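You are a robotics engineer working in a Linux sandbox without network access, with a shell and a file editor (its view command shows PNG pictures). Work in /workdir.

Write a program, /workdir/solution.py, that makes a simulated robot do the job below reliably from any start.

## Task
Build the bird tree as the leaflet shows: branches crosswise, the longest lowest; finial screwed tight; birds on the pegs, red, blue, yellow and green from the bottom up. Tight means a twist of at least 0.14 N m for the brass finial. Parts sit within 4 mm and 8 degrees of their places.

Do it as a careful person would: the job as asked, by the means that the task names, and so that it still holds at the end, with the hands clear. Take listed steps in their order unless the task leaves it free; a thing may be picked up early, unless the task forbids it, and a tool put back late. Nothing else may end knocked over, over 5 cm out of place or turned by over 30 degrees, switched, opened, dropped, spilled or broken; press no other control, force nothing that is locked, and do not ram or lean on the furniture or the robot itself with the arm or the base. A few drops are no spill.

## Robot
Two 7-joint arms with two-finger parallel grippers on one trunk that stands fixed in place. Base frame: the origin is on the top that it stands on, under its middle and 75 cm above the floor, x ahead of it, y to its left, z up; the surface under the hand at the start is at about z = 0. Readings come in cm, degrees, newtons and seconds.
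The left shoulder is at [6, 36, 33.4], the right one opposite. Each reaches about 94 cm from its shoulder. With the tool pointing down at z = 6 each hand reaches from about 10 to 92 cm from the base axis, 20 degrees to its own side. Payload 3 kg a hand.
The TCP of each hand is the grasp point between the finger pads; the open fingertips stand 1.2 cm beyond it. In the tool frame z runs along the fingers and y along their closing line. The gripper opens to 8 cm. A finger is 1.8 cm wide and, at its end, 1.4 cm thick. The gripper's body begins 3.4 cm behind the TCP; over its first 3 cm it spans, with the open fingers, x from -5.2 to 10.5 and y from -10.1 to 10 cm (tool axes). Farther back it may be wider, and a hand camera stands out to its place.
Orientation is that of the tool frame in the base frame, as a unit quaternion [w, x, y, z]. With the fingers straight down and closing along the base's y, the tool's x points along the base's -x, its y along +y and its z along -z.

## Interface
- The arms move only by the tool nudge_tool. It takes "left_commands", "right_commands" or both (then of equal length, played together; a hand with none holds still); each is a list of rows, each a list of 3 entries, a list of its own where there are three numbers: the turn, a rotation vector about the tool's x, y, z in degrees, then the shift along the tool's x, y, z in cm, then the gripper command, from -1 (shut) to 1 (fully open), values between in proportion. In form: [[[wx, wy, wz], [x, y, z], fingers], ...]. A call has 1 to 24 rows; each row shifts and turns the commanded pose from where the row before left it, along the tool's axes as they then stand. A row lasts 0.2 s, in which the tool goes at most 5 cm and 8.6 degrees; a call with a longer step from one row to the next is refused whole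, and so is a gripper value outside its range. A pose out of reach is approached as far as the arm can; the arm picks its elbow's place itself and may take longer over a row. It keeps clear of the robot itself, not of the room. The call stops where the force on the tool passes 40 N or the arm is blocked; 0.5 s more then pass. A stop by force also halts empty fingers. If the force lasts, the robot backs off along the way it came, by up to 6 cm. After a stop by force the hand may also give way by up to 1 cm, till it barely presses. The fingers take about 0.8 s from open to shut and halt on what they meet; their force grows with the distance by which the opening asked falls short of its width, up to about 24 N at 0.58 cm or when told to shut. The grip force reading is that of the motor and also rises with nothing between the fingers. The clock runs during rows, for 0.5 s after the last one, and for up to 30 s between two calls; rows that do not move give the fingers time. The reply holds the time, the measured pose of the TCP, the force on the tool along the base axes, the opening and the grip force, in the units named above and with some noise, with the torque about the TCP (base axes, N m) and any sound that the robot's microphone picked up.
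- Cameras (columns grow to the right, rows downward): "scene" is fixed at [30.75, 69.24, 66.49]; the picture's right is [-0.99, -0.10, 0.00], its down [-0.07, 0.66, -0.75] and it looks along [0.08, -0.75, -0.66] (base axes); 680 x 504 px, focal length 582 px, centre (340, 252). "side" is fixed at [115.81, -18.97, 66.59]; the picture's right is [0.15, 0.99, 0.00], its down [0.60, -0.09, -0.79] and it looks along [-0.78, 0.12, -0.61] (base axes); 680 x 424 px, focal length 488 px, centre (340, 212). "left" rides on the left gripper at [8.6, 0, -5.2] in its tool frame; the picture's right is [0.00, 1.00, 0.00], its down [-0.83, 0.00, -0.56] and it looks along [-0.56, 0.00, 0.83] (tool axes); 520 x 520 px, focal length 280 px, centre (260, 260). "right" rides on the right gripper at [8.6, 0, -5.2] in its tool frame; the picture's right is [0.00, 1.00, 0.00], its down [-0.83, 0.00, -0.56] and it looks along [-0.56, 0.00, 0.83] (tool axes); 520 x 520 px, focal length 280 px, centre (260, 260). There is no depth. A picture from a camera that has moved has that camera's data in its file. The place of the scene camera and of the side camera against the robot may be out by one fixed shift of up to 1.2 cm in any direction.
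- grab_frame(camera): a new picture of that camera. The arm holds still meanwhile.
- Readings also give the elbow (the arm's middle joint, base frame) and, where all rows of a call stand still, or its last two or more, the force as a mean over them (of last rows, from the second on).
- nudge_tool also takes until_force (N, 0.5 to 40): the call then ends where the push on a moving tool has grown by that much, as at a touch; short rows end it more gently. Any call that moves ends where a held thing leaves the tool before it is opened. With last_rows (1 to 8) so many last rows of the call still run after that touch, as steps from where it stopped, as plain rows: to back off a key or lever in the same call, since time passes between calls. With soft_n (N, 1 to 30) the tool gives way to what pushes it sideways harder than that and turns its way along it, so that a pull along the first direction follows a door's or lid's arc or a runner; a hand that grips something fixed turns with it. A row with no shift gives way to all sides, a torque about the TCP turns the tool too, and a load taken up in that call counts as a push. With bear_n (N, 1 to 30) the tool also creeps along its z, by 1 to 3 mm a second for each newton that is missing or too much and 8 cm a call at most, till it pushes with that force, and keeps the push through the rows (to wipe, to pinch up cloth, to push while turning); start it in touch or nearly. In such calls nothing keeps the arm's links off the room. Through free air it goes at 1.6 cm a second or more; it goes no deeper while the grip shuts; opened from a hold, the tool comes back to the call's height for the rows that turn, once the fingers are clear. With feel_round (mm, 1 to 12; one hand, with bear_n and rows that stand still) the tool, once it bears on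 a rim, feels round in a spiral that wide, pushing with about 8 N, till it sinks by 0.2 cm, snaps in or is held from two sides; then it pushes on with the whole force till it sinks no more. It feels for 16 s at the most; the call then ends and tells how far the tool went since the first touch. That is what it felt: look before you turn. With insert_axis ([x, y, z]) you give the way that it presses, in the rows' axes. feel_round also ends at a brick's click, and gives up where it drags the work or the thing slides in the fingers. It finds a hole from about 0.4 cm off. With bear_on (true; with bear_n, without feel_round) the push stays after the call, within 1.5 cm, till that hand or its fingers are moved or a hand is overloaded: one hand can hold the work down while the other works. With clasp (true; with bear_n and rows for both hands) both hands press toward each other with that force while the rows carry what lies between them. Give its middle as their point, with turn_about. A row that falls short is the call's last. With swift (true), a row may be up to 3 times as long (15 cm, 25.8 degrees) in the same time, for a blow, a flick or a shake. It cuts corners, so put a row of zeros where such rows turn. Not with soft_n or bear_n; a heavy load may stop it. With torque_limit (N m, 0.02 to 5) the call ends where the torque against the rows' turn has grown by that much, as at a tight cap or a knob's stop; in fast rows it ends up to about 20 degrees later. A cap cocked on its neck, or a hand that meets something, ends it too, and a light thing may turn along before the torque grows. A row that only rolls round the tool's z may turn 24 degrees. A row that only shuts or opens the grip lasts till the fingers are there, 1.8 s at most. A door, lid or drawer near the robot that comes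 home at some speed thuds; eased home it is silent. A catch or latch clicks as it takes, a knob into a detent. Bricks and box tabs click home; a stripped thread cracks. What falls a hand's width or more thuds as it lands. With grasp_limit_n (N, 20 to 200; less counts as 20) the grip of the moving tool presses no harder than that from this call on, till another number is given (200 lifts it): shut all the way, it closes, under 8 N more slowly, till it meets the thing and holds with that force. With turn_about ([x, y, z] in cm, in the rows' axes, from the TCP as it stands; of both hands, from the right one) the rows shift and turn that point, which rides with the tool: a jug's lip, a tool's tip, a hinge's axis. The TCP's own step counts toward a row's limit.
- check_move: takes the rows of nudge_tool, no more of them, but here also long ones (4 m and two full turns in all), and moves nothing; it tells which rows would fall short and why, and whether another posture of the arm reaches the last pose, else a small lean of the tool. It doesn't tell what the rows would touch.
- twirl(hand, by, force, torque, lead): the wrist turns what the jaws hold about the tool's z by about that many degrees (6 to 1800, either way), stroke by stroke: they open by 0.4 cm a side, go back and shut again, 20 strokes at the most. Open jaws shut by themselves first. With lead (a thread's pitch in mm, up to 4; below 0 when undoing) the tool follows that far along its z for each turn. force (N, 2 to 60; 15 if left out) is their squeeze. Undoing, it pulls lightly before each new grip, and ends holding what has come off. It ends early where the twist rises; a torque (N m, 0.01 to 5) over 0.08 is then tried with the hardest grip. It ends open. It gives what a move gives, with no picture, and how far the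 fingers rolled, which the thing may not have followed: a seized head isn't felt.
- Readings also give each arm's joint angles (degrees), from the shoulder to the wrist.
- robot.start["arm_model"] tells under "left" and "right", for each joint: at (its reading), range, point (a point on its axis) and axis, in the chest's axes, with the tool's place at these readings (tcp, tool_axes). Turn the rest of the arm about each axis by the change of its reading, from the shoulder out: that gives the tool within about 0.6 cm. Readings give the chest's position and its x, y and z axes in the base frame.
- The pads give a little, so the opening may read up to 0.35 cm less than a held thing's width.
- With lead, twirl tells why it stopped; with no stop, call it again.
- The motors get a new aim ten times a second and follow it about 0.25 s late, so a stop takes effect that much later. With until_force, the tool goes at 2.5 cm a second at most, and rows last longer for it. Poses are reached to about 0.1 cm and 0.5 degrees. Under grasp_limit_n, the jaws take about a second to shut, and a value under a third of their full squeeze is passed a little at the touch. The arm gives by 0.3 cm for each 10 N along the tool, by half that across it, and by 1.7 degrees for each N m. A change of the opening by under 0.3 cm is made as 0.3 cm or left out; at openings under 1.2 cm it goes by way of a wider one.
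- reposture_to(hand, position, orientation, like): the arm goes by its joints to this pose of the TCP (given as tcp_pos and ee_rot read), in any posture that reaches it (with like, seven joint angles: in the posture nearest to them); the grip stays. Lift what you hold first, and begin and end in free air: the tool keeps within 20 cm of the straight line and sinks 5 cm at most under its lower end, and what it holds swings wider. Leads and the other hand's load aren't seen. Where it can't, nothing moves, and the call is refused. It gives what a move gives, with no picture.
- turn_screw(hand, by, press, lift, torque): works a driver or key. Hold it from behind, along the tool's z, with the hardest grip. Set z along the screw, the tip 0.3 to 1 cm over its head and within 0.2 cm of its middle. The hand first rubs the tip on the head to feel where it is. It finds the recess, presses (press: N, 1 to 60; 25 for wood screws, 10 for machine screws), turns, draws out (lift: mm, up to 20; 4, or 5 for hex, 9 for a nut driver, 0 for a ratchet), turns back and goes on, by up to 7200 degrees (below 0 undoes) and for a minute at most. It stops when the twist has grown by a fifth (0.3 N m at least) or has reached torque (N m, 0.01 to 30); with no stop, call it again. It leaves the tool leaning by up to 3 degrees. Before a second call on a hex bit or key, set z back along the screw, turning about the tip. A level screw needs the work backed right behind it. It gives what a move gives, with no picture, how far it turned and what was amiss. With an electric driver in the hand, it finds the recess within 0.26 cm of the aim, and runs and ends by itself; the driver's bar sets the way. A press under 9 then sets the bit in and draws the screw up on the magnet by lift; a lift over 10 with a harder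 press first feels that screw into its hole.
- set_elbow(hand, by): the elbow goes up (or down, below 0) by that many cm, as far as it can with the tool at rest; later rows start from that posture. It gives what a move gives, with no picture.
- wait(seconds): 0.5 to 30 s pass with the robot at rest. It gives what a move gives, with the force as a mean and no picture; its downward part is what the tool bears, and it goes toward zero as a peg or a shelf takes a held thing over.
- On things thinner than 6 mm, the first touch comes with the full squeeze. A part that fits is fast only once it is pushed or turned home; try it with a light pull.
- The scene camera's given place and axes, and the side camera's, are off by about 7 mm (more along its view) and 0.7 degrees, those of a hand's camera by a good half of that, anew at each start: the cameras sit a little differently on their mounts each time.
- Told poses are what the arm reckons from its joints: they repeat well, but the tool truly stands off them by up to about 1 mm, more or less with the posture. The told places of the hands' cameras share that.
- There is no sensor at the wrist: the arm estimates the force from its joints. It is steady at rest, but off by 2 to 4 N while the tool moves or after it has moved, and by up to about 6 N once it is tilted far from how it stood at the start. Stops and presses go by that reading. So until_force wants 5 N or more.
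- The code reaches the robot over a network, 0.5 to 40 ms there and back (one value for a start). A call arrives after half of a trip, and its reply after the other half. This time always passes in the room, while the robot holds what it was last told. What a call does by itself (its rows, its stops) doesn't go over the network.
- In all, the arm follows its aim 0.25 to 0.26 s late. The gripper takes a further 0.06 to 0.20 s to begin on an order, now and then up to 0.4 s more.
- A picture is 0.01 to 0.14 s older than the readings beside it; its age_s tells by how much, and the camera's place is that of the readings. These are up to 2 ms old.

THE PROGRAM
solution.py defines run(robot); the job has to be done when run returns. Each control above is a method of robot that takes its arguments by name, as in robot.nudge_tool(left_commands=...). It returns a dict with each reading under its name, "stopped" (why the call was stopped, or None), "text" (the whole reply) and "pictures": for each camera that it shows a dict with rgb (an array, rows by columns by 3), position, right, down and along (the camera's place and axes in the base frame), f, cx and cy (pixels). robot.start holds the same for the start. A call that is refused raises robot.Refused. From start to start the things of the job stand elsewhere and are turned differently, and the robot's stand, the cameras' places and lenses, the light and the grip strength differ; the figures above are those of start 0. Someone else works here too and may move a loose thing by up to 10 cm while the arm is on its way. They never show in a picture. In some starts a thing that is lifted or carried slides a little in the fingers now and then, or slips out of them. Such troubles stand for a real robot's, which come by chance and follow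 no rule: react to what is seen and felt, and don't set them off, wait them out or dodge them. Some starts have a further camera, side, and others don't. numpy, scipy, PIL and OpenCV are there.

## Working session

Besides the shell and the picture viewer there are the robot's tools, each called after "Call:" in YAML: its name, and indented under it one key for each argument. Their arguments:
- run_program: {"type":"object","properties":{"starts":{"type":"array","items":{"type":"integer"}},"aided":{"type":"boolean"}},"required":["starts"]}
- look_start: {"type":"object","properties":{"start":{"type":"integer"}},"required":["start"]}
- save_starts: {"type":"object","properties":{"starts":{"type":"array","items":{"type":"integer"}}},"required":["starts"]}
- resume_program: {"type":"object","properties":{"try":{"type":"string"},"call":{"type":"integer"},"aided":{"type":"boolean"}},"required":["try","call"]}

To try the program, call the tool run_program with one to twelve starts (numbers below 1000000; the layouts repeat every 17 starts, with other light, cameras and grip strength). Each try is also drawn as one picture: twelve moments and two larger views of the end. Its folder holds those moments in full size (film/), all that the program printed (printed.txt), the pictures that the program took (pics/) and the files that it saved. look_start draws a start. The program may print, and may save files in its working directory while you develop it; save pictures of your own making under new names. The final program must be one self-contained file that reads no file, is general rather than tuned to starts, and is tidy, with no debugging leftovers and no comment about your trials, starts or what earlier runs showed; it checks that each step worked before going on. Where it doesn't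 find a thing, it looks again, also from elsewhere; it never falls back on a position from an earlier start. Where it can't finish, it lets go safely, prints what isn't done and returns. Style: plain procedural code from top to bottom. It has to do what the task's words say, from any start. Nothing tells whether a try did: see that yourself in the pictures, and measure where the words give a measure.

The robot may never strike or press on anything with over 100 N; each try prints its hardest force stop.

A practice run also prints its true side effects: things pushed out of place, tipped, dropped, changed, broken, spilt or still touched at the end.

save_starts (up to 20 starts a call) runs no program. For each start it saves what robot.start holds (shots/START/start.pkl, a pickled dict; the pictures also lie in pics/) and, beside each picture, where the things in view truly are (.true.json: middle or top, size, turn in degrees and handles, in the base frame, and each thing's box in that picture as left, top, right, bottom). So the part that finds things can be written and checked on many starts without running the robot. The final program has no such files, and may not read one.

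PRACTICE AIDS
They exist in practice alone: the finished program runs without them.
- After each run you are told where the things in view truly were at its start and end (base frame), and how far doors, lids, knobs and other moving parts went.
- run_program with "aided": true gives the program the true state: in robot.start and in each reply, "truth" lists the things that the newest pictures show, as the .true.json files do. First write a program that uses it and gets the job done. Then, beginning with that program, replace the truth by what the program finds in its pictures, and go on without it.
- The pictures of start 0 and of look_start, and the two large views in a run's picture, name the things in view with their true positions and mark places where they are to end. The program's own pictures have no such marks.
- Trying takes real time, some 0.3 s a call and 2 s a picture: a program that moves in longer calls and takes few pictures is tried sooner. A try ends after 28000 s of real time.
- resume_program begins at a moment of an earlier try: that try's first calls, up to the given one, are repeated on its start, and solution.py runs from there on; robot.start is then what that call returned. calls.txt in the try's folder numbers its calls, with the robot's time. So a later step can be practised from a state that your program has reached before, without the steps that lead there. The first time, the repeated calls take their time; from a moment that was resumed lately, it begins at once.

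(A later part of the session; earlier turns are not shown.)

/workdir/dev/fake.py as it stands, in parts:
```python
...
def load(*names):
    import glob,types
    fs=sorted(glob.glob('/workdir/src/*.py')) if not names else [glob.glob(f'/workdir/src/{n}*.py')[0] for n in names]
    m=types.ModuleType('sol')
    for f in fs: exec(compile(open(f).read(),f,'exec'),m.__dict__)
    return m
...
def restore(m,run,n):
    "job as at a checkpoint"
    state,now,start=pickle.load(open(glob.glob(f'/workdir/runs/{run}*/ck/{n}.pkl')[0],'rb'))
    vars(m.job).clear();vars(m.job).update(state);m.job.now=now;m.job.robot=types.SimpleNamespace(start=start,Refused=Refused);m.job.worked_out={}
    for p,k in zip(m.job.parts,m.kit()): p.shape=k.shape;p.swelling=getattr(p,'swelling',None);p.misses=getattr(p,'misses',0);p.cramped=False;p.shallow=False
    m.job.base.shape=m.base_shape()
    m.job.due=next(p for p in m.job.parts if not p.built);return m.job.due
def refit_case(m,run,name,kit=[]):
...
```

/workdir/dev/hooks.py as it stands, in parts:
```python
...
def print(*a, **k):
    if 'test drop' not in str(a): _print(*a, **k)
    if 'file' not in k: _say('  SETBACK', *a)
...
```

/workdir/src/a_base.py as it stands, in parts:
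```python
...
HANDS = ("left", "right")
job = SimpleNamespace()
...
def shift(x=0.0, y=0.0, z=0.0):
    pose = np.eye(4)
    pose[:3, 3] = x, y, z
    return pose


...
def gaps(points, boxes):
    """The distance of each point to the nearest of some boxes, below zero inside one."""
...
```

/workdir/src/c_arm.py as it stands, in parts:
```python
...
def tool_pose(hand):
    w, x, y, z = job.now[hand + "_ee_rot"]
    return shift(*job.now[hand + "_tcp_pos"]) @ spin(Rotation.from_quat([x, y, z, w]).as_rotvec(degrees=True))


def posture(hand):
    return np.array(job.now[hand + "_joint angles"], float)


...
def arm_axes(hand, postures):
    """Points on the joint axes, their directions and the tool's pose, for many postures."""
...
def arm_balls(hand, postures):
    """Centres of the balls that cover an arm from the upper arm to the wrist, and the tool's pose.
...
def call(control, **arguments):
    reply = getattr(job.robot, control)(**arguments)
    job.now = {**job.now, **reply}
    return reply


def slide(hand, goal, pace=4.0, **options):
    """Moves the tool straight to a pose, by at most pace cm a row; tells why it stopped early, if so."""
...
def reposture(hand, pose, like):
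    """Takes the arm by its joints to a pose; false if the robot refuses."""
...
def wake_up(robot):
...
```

```bash
cd /workdir/dev; grep -l leant ../runs/*/log.txt; grep -H leant ../runs/*/log.txt | cut -c1-170 | head -40; python - <<'E'
import pickle
s=pickle.load(open('/workdir/shots/0/start.pkl','rb'))
for h in ('left','right'):
    print(h,{k:v for k,v in s['arm_model'][h].items()})
E
```

```text
../runs/023_start69/log.txt
../runs/023_start72/log.txt
../runs/023_start74/log.txt
../runs/023_start76/log.txt
../runs/040_start118/log.txt
../runs/023_start69/log.txt:[122 202s]    ! reposture_to  ['the left forearm leant on something, up to 7 N']
../runs/023_start69/log.txt:[394 772s]    ! reposture_to  ['the right upper arm leant on something, up to 4 N']
../runs/023_start72/log.txt:[112 184s]    ! reposture_to  ['the left forearm leant on something, up to 4 N']
../runs/023_start72/log.txt:[436 802s]    ! nudge_tool  ['the right upper arm leant on something, up to 6 N']
../runs/023_start74/log.txt:[115 182s]    ! reposture_to  ['the left forearm leant on something, up to 10 N']
../runs/023_start76/log.txt:[120 195s]    ! reposture_to stopped (left hand): the arm was blocked; the commanded pose is now the measured one ['the left forearm leant on 
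../runs/023_start76/log.txt:[125 203s]    ! reposture_to  ['the left forearm leant on something, up to 5 N']
../runs/023_start76/log.txt:[488 910s]    ! nudge_tool  ['the right upper arm leant on something, up to 14 N']
../runs/040_start118/log.txt:[95 152s]    ! reposture_to  ['the right upper arm leant on something, up to 7 N']
../runs/040_start118/log.txt:[97 155s]    ! nudge_tool  ['the right upper arm leant on something, up to 7 N']
left {'at': [19.98, -1.23, 4.72, 123.22, 0.11, 58.03, 24.51], 'range': [[-164.0, 164.0], [-99.0, 99.0], [-164.0, 164.0], [6.0, 174.0], [-164.0, 164.0], [-33.0, 179.0], [-209.0, 119.0]], 'point': [[6.0, 36.0, 0.0], [6.0, 36.0, 0.0], [5.36, 36.23, 31.6], [12.85, 32.79, 31.77], [46.42, 17.37, 18.42], [46.42, 17.37, 18.42], [54.42, 13.7, 7.72]], 'axis': [[0.0, 0.0, -1.0], [0.3417, 0.9398, 0.0], [0.0202, -0.0074, -0.9998], [0.4179, 0.9085, 0.0018], [-0.7709, 0.3536, 0.5299], [0.417, 0.9089, 0.0002], [0.0003, -0.0004, 1.0]], 'slides': [False, False, False, False, False, False, False], 'tcp': [54.41, 13.71, -2.28], 'tool_axes': [[-1.0, 0.0024, 0.0003], [0.0024, 1.0, 0.0004], [-0.0003, 0.0004, -1.0]]}
right {'at': [2.3, -33.23, 0.15, 153.24, 0.08, 60.01, 2.37], 'range': [[-164.0, 164.0], [-99.0, 99.0], [-164.0, 164.0], [6.0, 174.0], [-164.0, 164.0], [-33.0, 179.0], [-209.0, 119.0]], 'point': [[6.0, -36.0, 0.0], [6.0, -36.0, 0.0], [-11.3, -36.69, 26.44], [-4.41, -36.4, 30.96], [32.94, -34.83, 18.9], [32.94, -34.83, 18.9], [41.73, -34.47, 8.19]], 'axis': [[0.0, 0.0, 1.0], [-0.0401, 0.9992, 0.0], [-0.5476, -0.022, 0.8364], [-0.0423, 0.9991, -0.0014], [0.8652, 0.0359, -0.5001], [-0.0415, 0.9991, -0.0002], [-0.0003, -0.0002, -1.0]], 'slides': [False, False, False, False, False, False, False], 'tcp': [41.72, -34.47, -1.81], 'tool_axes': [[-1.0, -0.0001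, 0.0003], [-0.0001, 1.0, -0.0002], [-0.0003, -0.0002, -1.0]]}
```

```bash
cd /workdir/dev; ls ../runs/040_start118 ../runs/040_start118/ck ../runs/040_start118/fits | head -70; diff src_bak5/c_arm.py ../src/c_arm.py; cat t_post.py t_post2.py x_lean.py | head -120
```

```text
../runs/040_start118:
calls.txt
ck
film
film.png
fits
log.txt
ov
pics
printed.txt
solution.py

../runs/040_start118/ck:
103.pkl
120.pkl
130.pkl
147.pkl
157.pkl
174.pkl
184.pkl
201.pkl
211.pkl
228.pkl
238.pkl
255.pkl
266.pkl
283.pkl
293.pkl
309.pkl
319.pkl
339.pkl
350.pkl
366.pkl
376.pkl
393.pkl
424.pkl
441.pkl
452.pkl
469.pkl
492.pkl
509.pkl
521.pkl
538.pkl
556.pkl
573.pkl
583.pkl
59.pkl
599.pkl
617.pkl
627.pkl
644.pkl
654.pkl
670.pkl
70.pkl
93.pkl

../runs/040_start118/fits:
0064_refit.pkl
0070_hand.pkl
0075_hand.pkl
0075_mate.pkl
0086_hand.pkl
0093_mate.pkl
0093_seat.pkl
0098_refit.pkl
0103_hand.pkl
0107_hand.pkl
0107_mate.pkl
0112_hand.pkl
0120_mate.pkl
137,138c137,138
<         if part.pose is not None and part.hand is None and part is not without:
<             boxes += part_boxes(part, part.pose)
---
>         if part.pose is not None and part.hand != hand and part is not without:
>             boxes += part_boxes(part, tool[0] @ part.in_hand if part.hand else part.pose)
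333c333,334
<     job.fixed = [block((-4, -4, -5), (4, 4, 120), rounding=3), block((-8, -8, -5), (8, 8, 12), rounding=5)]
---
>     job.fixed = [block((-8, -4, -5), (4, 4, 120), rounding=3), block((-6, -6, -5), (6, 6, 11), rounding=5),
>                  block((-14, -3.2, 7), (8, 3.2, 12.5))]
from fake import *
from itertools import product,combinations
m=load();np.set_printoptions(precision=2,suppress=True,linewidth=200)
p=restore(m,'035_start85',536);J=m.job
V=call_views(m,'035_start85',536,590)
def draw(v,A=None):
    im=(255*(np.clip(v.rgb,0,255)/255)**.5).astype(np.uint8).copy()
    def pts(P,col):
        for q in m.project(v,P): cv2.circle(im,tuple(int(a) for a in q),1,col,-1)
    for z in (0,6.5): pts(m.lathe([(5.4,z)],sides=60),(0,255,0))
    C=m.brick((-14,-2.8,8),(7.5,2.8,12))
    for a,b in combinations(C,2):
        if (a!=b).sum()==1: pts(np.linspace(a,b,25),(255,255,0))
    return im
ims=[draw(v) for v in V if v.call in (539,552,557,559,562)]
r=Fake(0);v=m.as_view('scene',r.start['pictures']['scene']);ims.append(cv2.resize(draw(v)[130:330,480:680],(520,520)))
show(ims,3)
from fake import *
m=load();np.set_printoptions(precision=2,suppress=True,linewidth=200)
ims=[]
for i in range(17):
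    r=Fake(i);m.wake_up(r)
    for cam in ('scene','side'):
        if cam not in r.start['pictures']: continue
        v=m.as_view(cam,r.start['pictures'][cam])
        c=m.project(v,np.array([[0,0,5.],[0,0,25]]))
        if not ((c>20).all() and (c[:,0]<v.rgb.shape[1]-20).all()): continue
        x=m.project(v,np.array([[0,0,18.]]))[0];d=np.linalg.norm(m.eye_of(v)[:3,3]-[0,0,18]);w=24/d*v.focal;k=190/w
        A=np.array([[k,0,190-k*x[0]],[0,k,190-k*x[1]]])
        im=cv2.warpAffine(v.rgb,A,(380,380),flags=cv2.INTER_CUBIC);im=(255*(np.clip(im,0,255)/255)**.6).astype(np.uint8)
        for rr,z in ((5.2,0),(4,10),(4,20),(4,30),(4,40)):
            for q in m.project(v,m.lathe([(rr,z)],sides=30))@A[:,:2].T+A[:,2]: cv2.circle(im,tuple(int(a) for a in q),1,(0,255,255),-1)
        cv2.putText(im,f'{i} {cam} {m.eye_of(v)[:3,3].round()}',(3,14),0,.45,(255,0,0),1);ims.append(im)
print(len(ims));show(ims[:12],4)

import pickle
np.set_printoptions(precision=1, suppress=True, linewidth=200)
def run(robot):
    start = pickle.load(open('/workdir/shots/8/start.pkl', 'rb'))
    class R:
        Refused = robot.Refused
        def __getattr__(s, n): return getattr(robot, n)
    r = R(); r.start = start; wake_up(r); call('wait', seconds=0.5)
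    job.aim = {h: tool_pose(h) for h in HANDS}
    def leant(): return [l for l in job.now['text'].split('\n') if 'leant' in l]
    def go(hand, q):
        q = np.array(q, float)
        try: return reposture(hand, arm_axes(hand, q[None])[2][0], q)
        except Setback as e: return 'stopped'
    print(go('left', [-60, -20, 0, 110, 0, 80, -10]))
    def scan(tag, qs):
        out = []
        for q in qs:
            ok = go('right', q); l = leant()
            if l or ok is not True: out.append((ok, posture('right')[:4].tolist(), l and l[0][10:]))
            if ok == 'stopped' or len(out) > 3: break
        print(tag, posture('right')[:4], out)
    go('right', [20, 10, 0, 100, 0, 70, -35]); go('right', [50, 10, 0, 100, 0, 70, -35])
    for j2 in (10, 25, 33, 42):
        go('right', [50, j2, 0, 95, 0, 70, -35])
        scan(f'j2={j2}', [[j1, j2, 0, 95, 0, 70, -35] for j1 in range(58, 84, 3)])
    go('right', [50, 33, 0, 105, -50, 48, -52])
    scan('tilted', [[j1, 33.5, -3, 111.5, -54, 46, -52] for j1 in np.arange(61, 76, 1.5)])
    robot.grab_frame(camera='side'); robot.grab_frame(camera='scene')
```

```bash
cd /workdir/dev; cat > t_lean.py <<'E'
from fake import *
m=load();np.set_printoptions(precision=1,suppress=True,linewidth=200)
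for run,fit,ck in (('040_start118','0098_refit',93),):
    restore(m,run,ck);J=m.job
    p,V,D=refit_case(m,run,fit)
    for h in m.HANDS:
        q=m.posture(h);print(h,q,J.now[h+'_elbow'],J.now[h+'_tcp_pos'])
    q=m.posture('right')[None];J.moving='right'
    pts,ax,tool=m.arm_axes('right',q);print(pts[0]);C,_=m.arm_balls('right',q);print(C[0])
    print(m.gaps(C[0],J.fixed)-m.ARM_RADII)
    print(J.chest)
E
OMP_NUM_THREADS=1 python t_lean.py; ls ../runs/040_start118/film; ls ../runs | grep -n "02[4-9]\|03[0-4]"; cat ../runs/03[0-4]_start76/printed.txt | cut -c1-250 | head -50
```

```text
left [ -9.9 -43.   -0.5 141.4  -0.4  81.5 -10.3] [-9.31, 33.41, 62.21] [38.01, 42.01, 44.02]
right [ 72.9  48.9  -4.9  88.5 -54.   67.  -47.2] [15.31, -8.28, 48.0] [42.1, 20.49, 8.07]
[[  6.  -36.   33.4]
 [  6.  -36.   33.4]
 [ 13.  -13.2  54.2]
 [ 15.3  -8.3  48. ]
 [ 27.8  21.3  25.4]
 [ 27.8  21.3  25.4]
 [ 35.3  24.5  14.2]]
[[ 13.  -13.2  54.2]
 [ 15.3  -8.3  48. ]
 [ 18.8   1.5  48.9]
 [ 21.3   7.1  42.3]
 [ 17.9   8.6  32.7]
 [ 20.1  13.6  26.9]
 [ 22.3  18.6  21. ]
 [ 27.8  21.3  25.4]
 [ 28.2  24.8  22.7]
 [ 28.7  28.2  19.9]
 [ 25.2  30.2  22.9]]
[ 6.6  4.5  7.8 11.2 11.  10.7  8.2  9.3  9.   9.8  4. ]
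[[ 1.   0.   0.  -0. ]
 [ 0.   1.   0.  -0. ]
 [ 0.   0.   1.  33.4]
 [ 0.   0.   0.   1. ]]
00_0s.png
01_39s.png
02_103s.png
03_127s.png
04_184s.png
05_258s.png
06_362s.png
07_499s.png
08_780s.png
09_914s.png
10_1071s.png
11_1246s.png
82:024_start76
83:025_start76
84:026_start34
85:027_start76
86:028_start76
87:029_start76
88:030_start76
89:031_start76
90:032_start76
91:033_start76
92:034_start76
True []
True []
True [ 64.8  41.6  -1.5  97.7 -50.4  50.5 -57.2] []
(0, 1, 0) 2 None [ 64.8  38.6  -1.7 102.8 -51.8  48.8 -55.2] [17.4, -12.39, 52.91] [-0.3, -1.5, 0.8] []
(0, 1, 0) 4 None [ 64.8  36.1  -2.1 107.3 -53.1  47.4 -53.4] [17.01, -13.32, 54.1] [1.6, -0.8, 1.0] []
(0, 1, 0) 6 None [ 64.8  33.6  -2.5 111.7 -54.6  46.  -51.5] [16.71, -14.11, 55.22] [1.3, -0.5, 0.0] []
(0, -1, 0) 2 None [ 64.2  44.5  -0.3  92.5 -49.5  52.5 -58.9] [18.18, -10.81, 50.19] [-0.5, -3.5, 0.8] []
(0, -1, 0) 4 None [ 64.2  47.6   0.1  87.  -48.4  54.4 -60.8] [18.6, -10.01, 48.61] [1.0, -2.1, -0.4] []
(0, -1, 0) 6 None [ 64.2  51.1   0.5  80.7 -47.2  56.6 -63. ] [18.89, -9.19, 46.81] [-1.0, -2.4, -0.2] []
(0, 0, -1) 2 None [ 64.6  39.7   0.3  98.3 -50.2  52.5 -57.2] [17.3, -11.97, 52.4] [0.5, -0.4, 1.3] []
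(0, 0, -1) 4 None [ 65.2  37.9   1.   98.8 -49.4  54.2 -57.5] [16.71, -12.38, 53.31] [-0.5, -1.6, 1.4] []
(0, 0, -1) 6 None [ 65.9  36.3   1.8  98.9 -48.6  56.1 -57.9] [16.11, -12.79, 54.01] [0.6, -1.4, 1.6] []
(-1, 0, 0) 2 None [ 64.8  42.8   0.3  97.2 -51.4  51.3 -55.1] [17.7, -11.1, 51.0] [-0.3, -0.4, -0.3] []
(-1, 0, 0) 4 None [ 65.9  44.3   0.6  96.5 -51.5  51.6 -53.4] [17.28, -10.39, 50.31] [0.8, -1.6, 0.9] []
(-1, 0, 0) 6 None [ 68.5  45.8  -0.8  95.8 -50.3  51.3 -52.4] [16.5, -9.62, 49.51] [1.4, -1.4, 1.4] []
True []
True []
True [ 65.7  41.6  -2.4  97.7 -49.8  50.5 -57.3] []
(0, 1, 0) 2 None [ 65.8  39.   -2.7 102.5 -51.1  48.9 -55.3] [17.19, -12.2, 52.79] [0.9, -1.8, 0.8] []
(0, 1, 0) 4 None [ 65.8  36.3  -3.1 107.2 -52.6  47.4 -53.4] [16.79, -13.1, 53.99] [0.2, -1.3, 1.6] []
(0, 1, 0) 6 None [ 65.9  33.8  -3.5 111.5 -54.1  46.1 -51.6] [16.39, -13.91, 55.1] [0.9, -1.4, 1.5] ['the right upper arm leant on something, up to 7 N']
(0, -1, 0) 2 None [ 65.1  44.6  -1.3  92.3 -48.9  52.6 -59. ] [18.01, -10.59, 50.09] [1.8, -3.2, 1.5] []
(0, -1, 0) 4 None [ 65.   47.8  -0.8  86.6 -47.7  54.6 -61. ] [18.28, -9.79, 48.49] [1.6, -2.9, 0.4] []
(0, -1, 0) 6 None [ 65.   51.3  -0.4  80.4 -46.6  56.7 -63.1] [18.7, -9.0, 46.7] [2.7, -3.2, 0.7] []
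(0, 0, -1) 2 None [ 65.4  39.7  -0.6  98.3 -49.7  52.4 -57.5] [17.11, -11.89, 52.4] [1.4, -3.7, 2.1] []
(0, 0, -1) 4 None [ 66.   38.    0.1  98.6 -49.   54.2 -57.8] [16.5, -12.3, 53.19] [1.3, -3.5, 2.1] []
(0, 0, -1) 6 None [ 66.7  36.3   0.9  99.  -48.2  56.  -58.1] [15.89, -12.69, 54.0] [1.8, -3.8, 2.4] ['the right upper arm leant on something, up to 5 N']
(-1, 0, 0) 2 None [ 66.9  42.9  -2.1  97.2 -49.8  50.7 -55.9] [17.09, -10.78, 50.9] [1.7, -1.7, 2.4] []
(-1, 0, 0) 4 None [ 68.   44.4  -1.8  96.5 -49.8  51.  -54.3] [16.71, -10.11, 50.22] [2.1, -1.9, 3.8] []
(-1, 0, 0) 6 None [ 69.1  45.9  -1.4  95.7 -49.8  51.4 -52.7] [16.29, -9.5, 49.51] [2.9, -1.5, 2.5] []
left [ 31.8  10.1   8.4  87.9  40.8 147.3 -71.5]
Traceback (most recent call last):
  File "solution.py", line 615, in run
    aim('left', (36, 8, 52), (0, 0, 52))
    ~~~^^^^^^^^^^^^^^^^^^^^^^^^^^^^^^^^^
  File "solution.py", line 613, in aim
    travel(hand, best[1], best[2]); robot.grab_frame(camera=hand)
    ~~~~~~^^^^^^^^^^^^^^^^^^^^^^^^
  File "solution.py", line 539, in travel
    way = find_way(hand, posture(hand), end, margin)
  File "solution.py", line 501, in find_way
    stops = np.vstack([job.rest[hand], *(detours(hand, around) for around in (start, end, (start + end) / 2))])
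                      ^^^^^^^^^^^^^^^^^^^^^^^^^^^^^^^^^^^^^^^^^^^^^^^^^^^^^^^^^^^^^^^^^^^^^^^^^^^^^^^^^^^^^^^^
  File "solution.py", line 501, in <genexpr>
    stops = np.vstack([job.rest[hand], *(detours(hand, around) for around in (start, end, (start + end) / 2))])
                                         ~~~~~~~^^^^^^^^^^^^^^
```

```bash
cd /workdir/dev; for r in 029 030 031 032 033 034; do echo "== $r"; cut -c1-260 ../runs/${r}_start76/printed.txt | grep -v "^  \|Traceback" | tail -12; done; diff src_bak4/c_arm.py src_bak5/c_arm.py
```

```text
== 029
j1 at j2=20 False [ 60.6  20.    4.1  80.   -1.4  70.1 -34.3] []
j1 at j2=20 False [ 60.6  20.    4.1  80.   -1.4  70.1 -34.3] []
j1 at j2=20 False [ 60.6  20.    4.1  80.   -1.4  70.1 -34.3] []
j1 at j2=20 free [ 60.6  20.    4.1  80.   -1.4  70.1 -34.3]
j1 at j2=55 False [ 60.2  54.9   3.3  55.3  -2.9  69.9 -33.9] []
j1 at j2=55 False [ 60.2  54.9   3.3  55.3  -2.9  69.9 -33.9] []
j1 at j2=55 False [ 60.2  54.9   3.3  55.3  -2.9  69.9 -33.9] []
j1 at j2=55 False [ 60.2  54.9   3.3  55.3  -2.9  69.9 -33.9] []
j1 at j2=55 False [ 73.4  55.    1.2  55.1  -1.2  70.1 -34.5] []
j1 at j2=55 False [ 73.4  55.    1.2  55.1  -1.2  70.1 -34.5] []
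j1 at j2=55 free [ 73.4  55.    1.2  55.1  -1.2  70.1 -34.5]
j2 at j1=50 True [ 49.   50.    1.7  59.9  -1.2  70.1 -34.7] ['the right wrist leant on something, up to 14 N']
== 030
(0, 1, 0) 2 None [ 64.8  38.6  -1.7 102.8 -51.8  48.8 -55.2] [17.4, -12.39, 52.91] [-0.3, -1.5, 0.8] []
(0, 1, 0) 4 None [ 64.8  36.1  -2.1 107.3 -53.1  47.4 -53.4] [17.01, -13.32, 54.1] [1.6, -0.8, 1.0] []
(0, 1, 0) 6 None [ 64.8  33.6  -2.5 111.7 -54.6  46.  -51.5] [16.71, -14.11, 55.22] [1.3, -0.5, 0.0] []
(0, -1, 0) 2 None [ 64.2  44.5  -0.3  92.5 -49.5  52.5 -58.9] [18.18, -10.81, 50.19] [-0.5, -3.5, 0.8] []
(0, -1, 0) 4 None [ 64.2  47.6   0.1  87.  -48.4  54.4 -60.8] [18.6, -10.01, 48.61] [1.0, -2.1, -0.4] []
(0, -1, 0) 6 None [ 64.2  51.1   0.5  80.7 -47.2  56.6 -63. ] [18.89, -9.19, 46.81] [-1.0, -2.4, -0.2] []
(0, 0, -1) 2 None [ 64.6  39.7   0.3  98.3 -50.2  52.5 -57.2] [17.3, -11.97, 52.4] [0.5, -0.4, 1.3] []
(0, 0, -1) 4 None [ 65.2  37.9   1.   98.8 -49.4  54.2 -57.5] [16.71, -12.38, 53.31] [-0.5, -1.6, 1.4] []
(0, 0, -1) 6 None [ 65.9  36.3   1.8  98.9 -48.6  56.1 -57.9] [16.11, -12.79, 54.01] [0.6, -1.4, 1.6] []
(-1, 0, 0) 2 None [ 64.8  42.8   0.3  97.2 -51.4  51.3 -55.1] [17.7, -11.1, 51.0] [-0.3, -0.4, -0.3] []
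(-1, 0, 0) 4 None [ 65.9  44.3   0.6  96.5 -51.5  51.6 -53.4] [17.28, -10.39, 50.31] [0.8, -1.6, 0.9] []
(-1, 0, 0) 6 None [ 68.5  45.8  -0.8  95.8 -50.3  51.3 -52.4] [16.5, -9.62, 49.51] [1.4, -1.4, 1.4] []
== 031
(0, 1, 0) 2 None [ 65.8  39.   -2.7 102.5 -51.1  48.9 -55.3] [17.19, -12.2, 52.79] [0.9, -1.8, 0.8] []
(0, 1, 0) 4 None [ 65.8  36.3  -3.1 107.2 -52.6  47.4 -53.4] [16.79, -13.1, 53.99] [0.2, -1.3, 1.6] []
(0, 1, 0) 6 None [ 65.9  33.8  -3.5 111.5 -54.1  46.1 -51.6] [16.39, -13.91, 55.1] [0.9, -1.4, 1.5] ['the right upper arm leant on something, up to 7 N']
(0, -1, 0) 2 None [ 65.1  44.6  -1.3  92.3 -48.9  52.6 -59. ] [18.01, -10.59, 50.09] [1.8, -3.2, 1.5] []
(0, -1, 0) 4 None [ 65.   47.8  -0.8  86.6 -47.7  54.6 -61. ] [18.28, -9.79, 48.49] [1.6, -2.9, 0.4] []
(0, -1, 0) 6 None [ 65.   51.3  -0.4  80.4 -46.6  56.7 -63.1] [18.7, -9.0, 46.7] [2.7, -3.2, 0.7] []
(0, 0, -1) 2 None [ 65.4  39.7  -0.6  98.3 -49.7  52.4 -57.5] [17.11, -11.89, 52.4] [1.4, -3.7, 2.1] []
(0, 0, -1) 4 None [ 66.   38.    0.1  98.6 -49.   54.2 -57.8] [16.5, -12.3, 53.19] [1.3, -3.5, 2.1] []
(0, 0, -1) 6 None [ 66.7  36.3   0.9  99.  -48.2  56.  -58.1] [15.89, -12.69, 54.0] [1.8, -3.8, 2.4] ['the right upper arm leant on something, up to 5 N']
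(-1, 0, 0) 2 None [ 66.9  42.9  -2.1  97.2 -49.8  50.7 -55.9] [17.09, -10.78, 50.9] [1.7, -1.7, 2.4] []
(-1, 0, 0) 4 None [ 68.   44.4  -1.8  96.5 -49.8  51.  -54.3] [16.71, -10.11, 50.22] [2.1, -1.9, 3.8] []
(-1, 0, 0) 6 None [ 69.1  45.9  -1.4  95.7 -49.8  51.4 -52.7] [16.29, -9.5, 49.51] [2.9, -1.5, 2.5] []
== 032
left [ 31.8  10.1   8.4  87.9  40.8 147.3 -71.5]
AttributeError: 'types.SimpleNamespace' object has no attribute 'site'
== 033
left [ 31.8  10.1   8.4  87.9  40.8 147.3 -71.5]
left [  4.1 -35.9  -5.9 135.2  42.2 143.3 -68.1]
right [ 11.7 -31.3  -4.5 132.1  44.8 140.4 -66.9]
== 034
True
j2=10 [72.3 10.1  4.2 94.9] [(False, [72.3, 10.1, 4.2, 94.9], []), (False, [72.3, 10.1, 4.2, 94.9], [])]
j2=25 [71.  25.1 -1.2 94.9] [(False, [71.0, 25.1, -1.2, 94.9], []), (False, [71.0, 25.1, -1.2, 94.9], []), (False, [71.0, 25.1, -1.2, 94.9], []), (False, [71.0, 25.1, -1.2, 94.9], [])]
j2=33 [65.1 33.1  2.1 94.9] [(False, [65.1, 33.1, 2.1, 94.9], []), (False, [65.1, 33.1, 2.1, 94.9], []), (False, [65.1, 33.1, 2.1, 94.9], []), (False, [65.1, 33.1, 2.1, 94.9], [])]
j2=42 [65.3 42.   1.8 95. ] [(False, [65.3, 42.0, 1.8, 95.0], []), (False, [65.3, 42.0, 1.8, 95.0], []), (False, [65.3, 42.0, 1.8, 95.0], []), (False, [65.3, 42.0, 1.8, 95.0], [])]
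tilted [ 72.6  33.5  -0.8 111.3] []
60c60,63
<     """Centres of the balls that cover an arm from the upper arm to the wrist, and the tool's pose."""
---
>     """Centres of the balls that cover an arm from the upper arm to the wrist, and the tool's pose.
> 
>     The arms mirror each other, so the strut of each forearm passes its wrist on the inner side.
>     """
64c67,68
<     strut, behind = wrist + 7.5 * axes[:, 5], tool[:, :3, 3] - 19.5 * tool[:, :3, 2]
---
>     strut = wrist + (-7.5 if hand == "left" else 7.5) * axes[:, 5]
>     behind = tool[:, :3, 3] - 19.5 * tool[:, :3, 2]
```

View /workdir/runs/040_start118/film.png

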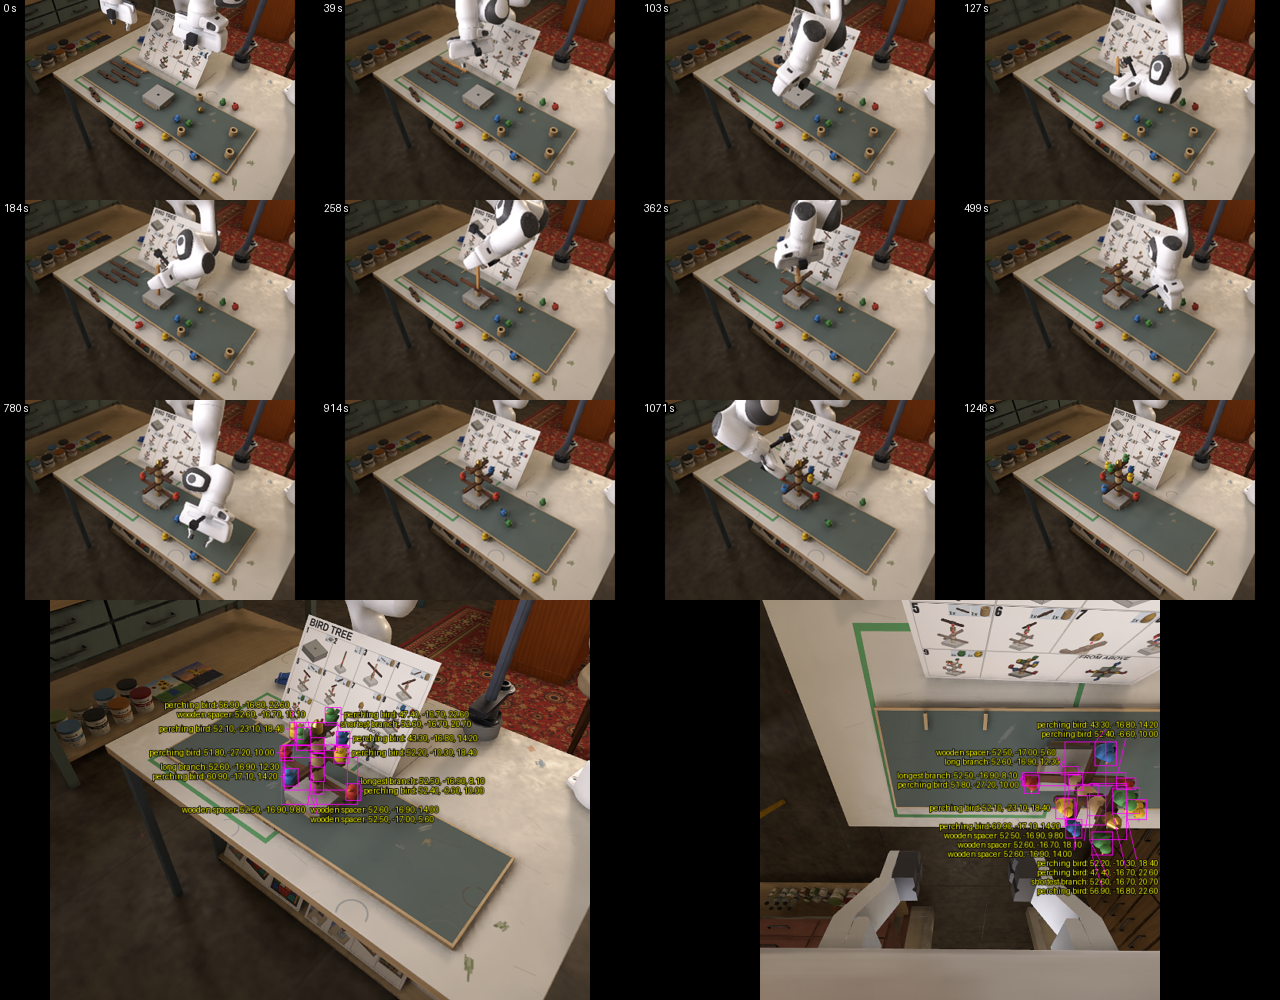

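```bash
cd /workdir/dev; ls ../runs/033_start76/pics ../runs/034_start76/pics ../runs/031_start76/pics | grep png; tail -32 ../runs/031_start76/solution.py; python - <<'E'
from PIL import Image
import glob
fs=[f for r in ('033','034') for f in sorted(glob.glob(f'/workdir/runs/{r}_start76/pics/*.png')) if '/000' not in f]
ims=[Image.open(f).convert('RGB').resize((480,480)) for f in fs][:6]
W=Image.new('RGB',(1440,960))
for k,i in enumerate(ims): W.paste(i,(k%3*480,k//3*480))
W.save('o.png');print(fs)
E
```

```text
546_side.png
547_left.png
556_side.png
557_left.png
003_right.png
007_left.png
009_left.png
013_right.png
003_right.png
066_side.png
067_scene.png
        job.fixed += [block((-10, side - 9, -9), (14, side + 9, 30), rounding=8), ball((6, side, 33), 12)]
    job.parts, job.leaflet, job.unseen, job.failed, job.moving, job.tried = [], [], [], [], None, None



import pickle
np.set_printoptions(precision=1, suppress=True, linewidth=200)
def run(robot):
    start = pickle.load(open('/workdir/shots/8/start.pkl', 'rb'))
    class R:
        Refused = robot.Refused
        def __getattr__(s, n): return getattr(robot, n)
    r = R(); r.start = start; wake_up(r); call('wait', seconds=0.5)
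    job.aim = {h: tool_pose(h) for h in HANDS}
    def leant(): return [l for l in job.now['text'].split('\n') if 'leant' in l]
    def go(hand, q):
        q = np.array(q, float)
        try: return reposture(hand, arm_axes(hand, q[None])[2][0], q)
        except Setback as e: return 'stopped'
    go('right', [20, 10, 0, 100, 0, 70, -35])
    print(go('right', [55, 25, -2.3, 105, -49.7, 50.3, -57.5]), leant())
    print(go('right', [62, 39, -2.3, 97.7, -49.7, 50.3, -57.5]), leant())
    print(go('right', [65.6, 41.6, -2.3, 97.7, -49.7, 50.3, -57.5]), posture('right'), leant())
    T = job.aim['right']
    for way in ((0, 1, 0), (0, -1, 0), (0, 0, -1), (-1, 0, 0)):
        for k in (2, 4, 6):
            try: s = slide('right', T @ shift(*np.array(way) * k))
            except Setback as e: s = str(e)
            print(way, k, s, posture('right'), job.now['right_elbow'], job.now['right_ft_force'], leant())
            if leant():
                robot.grab_frame(camera='side'); robot.grab_frame(camera='left'); break
        slide('right', T)
['/workdir/runs/033_start76/pics/003_right.png', '/workdir/runs/033_start76/pics/007_left.png', '/workdir/runs/033_start76/pics/009_left.png', '/workdir/runs/033_start76/pics/013_right.png', '/workdir/runs/034_start76/pics/003_right.png', '/workdir/runs/034_start76/pics/066_side.png', '/workdir/runs/034_start76/pics/067_scene.png']
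```

View /workdir/dev/o.png

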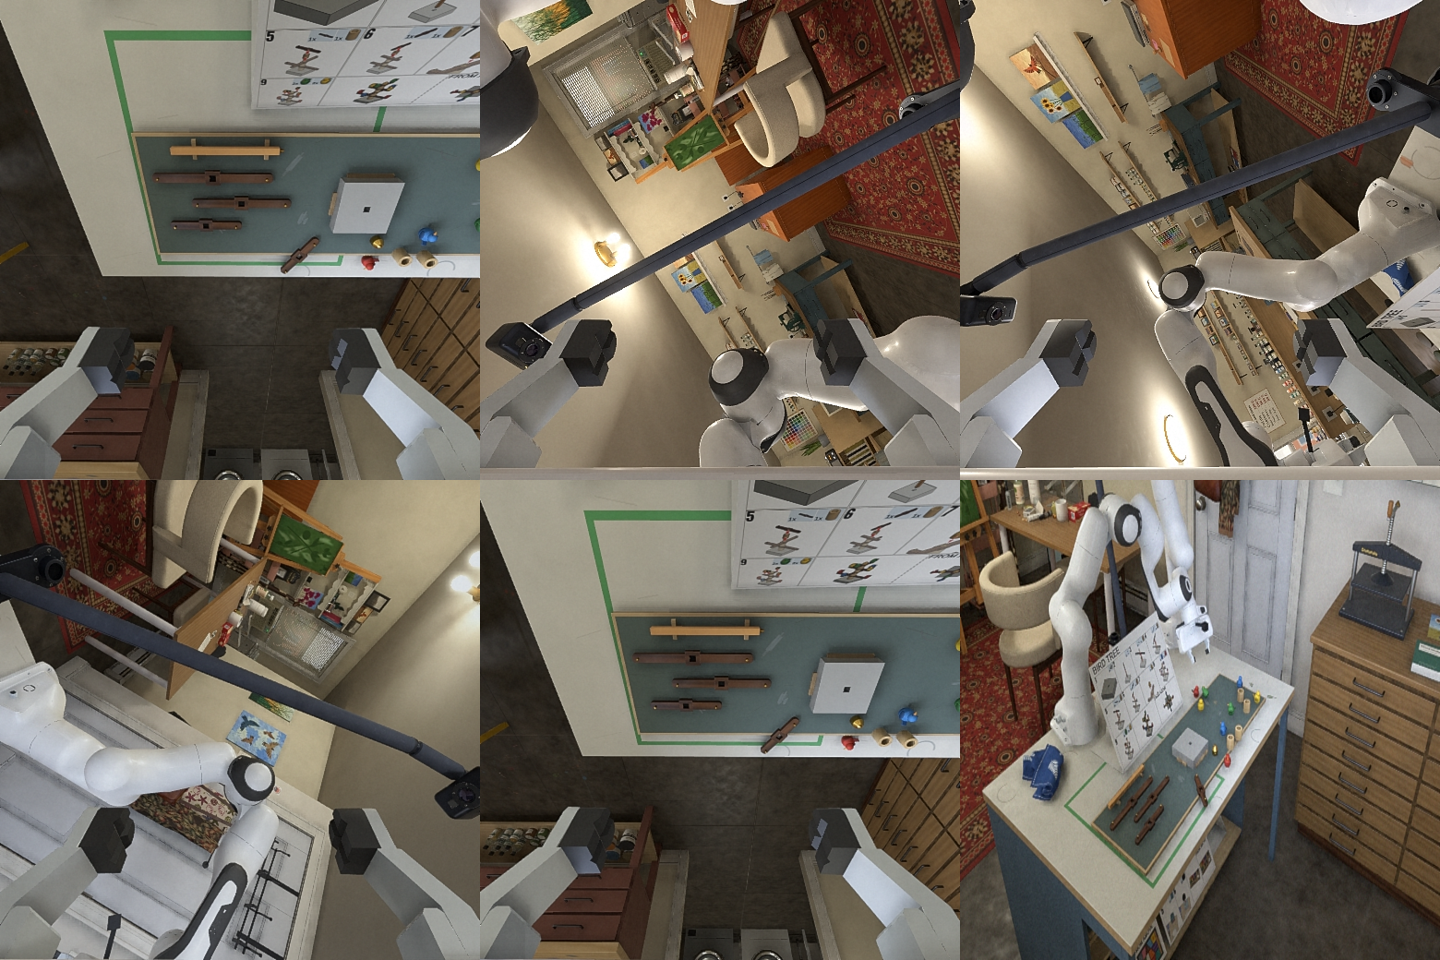

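```bash
cd /workdir/dev; python - <<'E'
from PIL import Image
a=[Image.open(f'/workdir/runs/031_start76/pics/{n}.png').convert('RGB') for n in ('546_side','556_side','547_left')]
b=Image.open('/workdir/runs/034_start76/pics/066_side.png').convert('RGB')
print([i.size for i in a],b.size)
W=Image.new('RGB',(1500,1000))
for k,i in enumerate([a[0],a[1],b]):
    w,h=i.size;W.paste(i.crop((int(w*.1),0,int(w*.7),int(h*.65))).resize((750,500),Image.LANCZOS),(k%2*750,k//2*500))
W.paste(a[2].resize((500,500)),(750,500))
W.save('o.png')
E
```

```text
[(680, 424), (680, 424), (520, 520)] (680, 424)
```

View /workdir/dev/o.png

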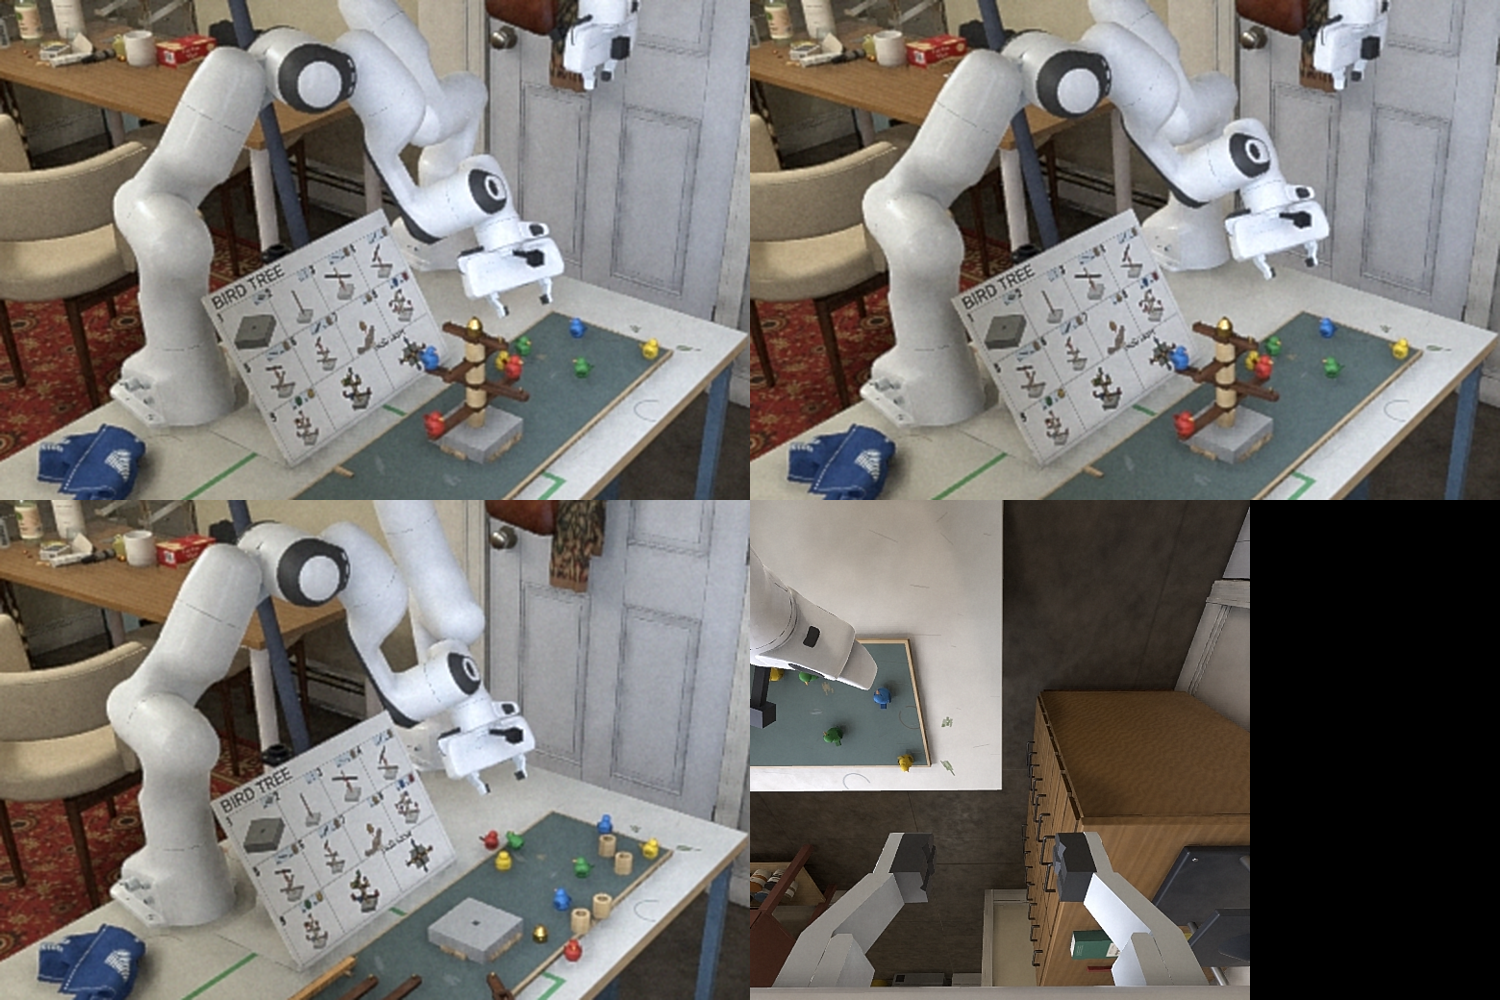

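```bash
cd /workdir/dev; cat > x_lean2.py <<'E'

import pickle
np.set_printoptions(precision=1, suppress=True, linewidth=200)
def run(robot):
    start = pickle.load(open('/workdir/shots/16/start.pkl', 'rb'))
    class R:
        Refused = robot.Refused
        def __getattr__(s, n): return getattr(robot, n)
    r = R(); r.start = start; wake_up(r); call('wait', seconds=1.0)
    job.aim = {h: tool_pose(h) for h in HANDS}
    job.grip = {h: job.now[h + '_width'] / 4 - 1 for h in HANDS}
    def leant(): return [l[4:] for l in job.now['text'].split('\n') if 'leant' in l]
    def go(hand, q):
        q = np.array(q, float)
        try: return reposture(hand, arm_axes(hand, q[None])[2][0], q)
        except Setback as e: return 'stopped'
    print('rest', posture('right'), leant())
    T = job.aim['right']
    def probe(tag):
        for way in ((0, -3, 0), (0, -6, 0), (0, -9, 0), (0, 0, 0), (0, 3, 0), (0, 0, 0), (0, 0, -4), (0, 0, -8), (0, 0, 0)):
            try: s = slide('right', T @ shift(*way))
            except Setback as e: s = str(e)
            a = leant(); call('wait', seconds=0.5)
            print(tag, way, s or '', posture('right').round(), a, leant())
    probe('A')
    print(go('left', [-60, -20, 0, 110, 0, 80, -10]), leant())
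    probe('B')
E
cd ..; (cat src/a_base.py src/b_shapes.py src/c_arm.py dev/x_lean2.py) > solution.py
```

```text
(no output)
```

Call:
resume_program:
  try: "040_start118"
  call: 98

```text
start 118: the program ran to its end; ended at 197 s after 38 calls; force stops 0; side effects: none; picture: runs/041_start118/film.png
truly, at the start (base frame, cm): square tree stem middle [41.7, -44.0, 2.5], turned -82.0 degrees; wooden spacer middle [40.1, -1.7, 2.8], turned -174.0 degrees; perching bird middle [70.4, -13.2, 1.4], turned 63.0 degrees; perching bird middle [33.4, 13.5, 1.9], turned 133.0 degrees; perching bird middle [67.6, 13.5, 1.9], turned 159.0 degrees; wooden spacer middle [62.5, 3.8, 2.8], turned -179.0 degrees; long branch middle [52.3, -41.5, 2.2], turned 90.0 degrees; perching bird middle [58.4, -1.6, 3.1], turned -95.0 degrees; longest branch middle [47.0, -47.0, 2.2], turned 90.0 degrees; wooden spacer middle [59.0, 23.8, 2.8], turned -23.0 degrees; perching bird middle [67.7, 0.2, 1.9], turned 41.0 degrees; perching bird middle [70.1, 24.8, 1.7], turned 91.0 degrees; perching bird middle [35.2, 8.1, 1.9], turned -65.0 degrees; wooden spacer middle [48.9, 20.2, 2.8], turned 85.0 degrees; shortest branch middle [70.2, -44.0, 1.0], turned 74.0 degrees; perching bird middle [56.6, 3.2, 3.1], turned 172.0 degrees
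truly, at the end (base frame, cm): square tree stem middle [52.5, -17.0, 11.8], turned -90.0 degrees; wooden spacer middle [40.1, -1.7, 2.8], turned -174.0 degrees; perching bird middle [70.4, -13.2, 1.4], turned 63.0 degrees; perching bird middle [33.4, 13.5, 1.9], turned 133.0 degrees; perching bird middle [67.6, 13.5, 1.9], turned 159.0 degrees; wooden spacer middle [62.5, 3.8, 2.8], turned -179.0 degrees; long branch middle [52.3, -41.5, 2.2], turned 90.0 degrees; perching bird middle [58.4, -1.6, 3.1], turned -95.0 degrees; longest branch middle [47.0, -47.0, 2.2], turned 90.0 degrees; wooden spacer middle [59.0, 23.8, 2.8], turned -23.0 degrees; perching bird middle [67.7, 0.2, 1.9], turned 41.0 degrees; perching bird middle [70.1, 24.8, 1.7], turned 91.0 degrees; perching bird middle [35.2, 8.1, 1.9], turned -65.0 degrees; wooden spacer middle [48.9, 20.2, 2.8], turned 85.0 degrees; shortest branch middle [70.2, -44.0, 1.0], turned 74.0 degrees; perching bird middle [56.6, 3.2, 3.1], turned 172.0 degrees
rest [ 72.9  49.   -4.8  88.5 -53.9  67.1 -47.2] []
A (0, -3, 0)  [ 72.  54.  -5.  80. -53.  69. -51.] [] []
A (0, -6, 0)  [ 72.  60.  -4.  69. -51.  72. -55.] [] []
A (0, -9, 0)  [ 71.  68.  -4.  54. -50.  76. -60.] [] []
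A (0, 0, 0)  [ 73.  49.  -5.  88. -54.  67. -47.] [] []
A (0, 3, 0)  [ 73.  45.  -5.  96. -55.  65. -44.] [] []
A (0, 0, 0)  [ 72.  49.  -4.  88. -54.  67. -47.] [] []
A (0, 0, -4)  [ 74.  47.  -3.  88. -53.  71. -48.] [] []
A (0, 0, -8)  [ 76.  46.  -2.  86. -51.  75. -48.] ['right upper arm leant on something, up to 4 N'] []
A (0, 0, 0)  [ 73.  49.  -5.  88. -54.  67. -47.] [] []
True []
B (0, -3, 0)  [ 73.  54.  -5.  80. -52.  69. -51.] [] []
B (0, -6, 0)  [ 72.  60.  -5.  69. -51.  72. -55.] [] []
B (0, -9, 0)  [ 71.  68.  -5.  54. -49.  76. -60.] [] []
B (0, 0, 0)  [ 73.  49.  -5.  88. -54.  67. -47.] [] []
B (0, 3, 0)  [ 74.  45.  -5.  96. -55.  65. -44.] [] []
B (0, 0, 0)  [ 73.  49.  -5.  89. -54.  67. -47.] [] []
B (0, 0, -4)  [ 75.  47.  -4.  88. -52.  71. -48.] [] []
B (0, 0, -8) the right arm fell short [ 76.  46.  -3.  87. -52.  72. -48.] [] []
B (0, 0, 0)  [ 73.  49.  -5.  88. -54.  67. -47.] [] []
```

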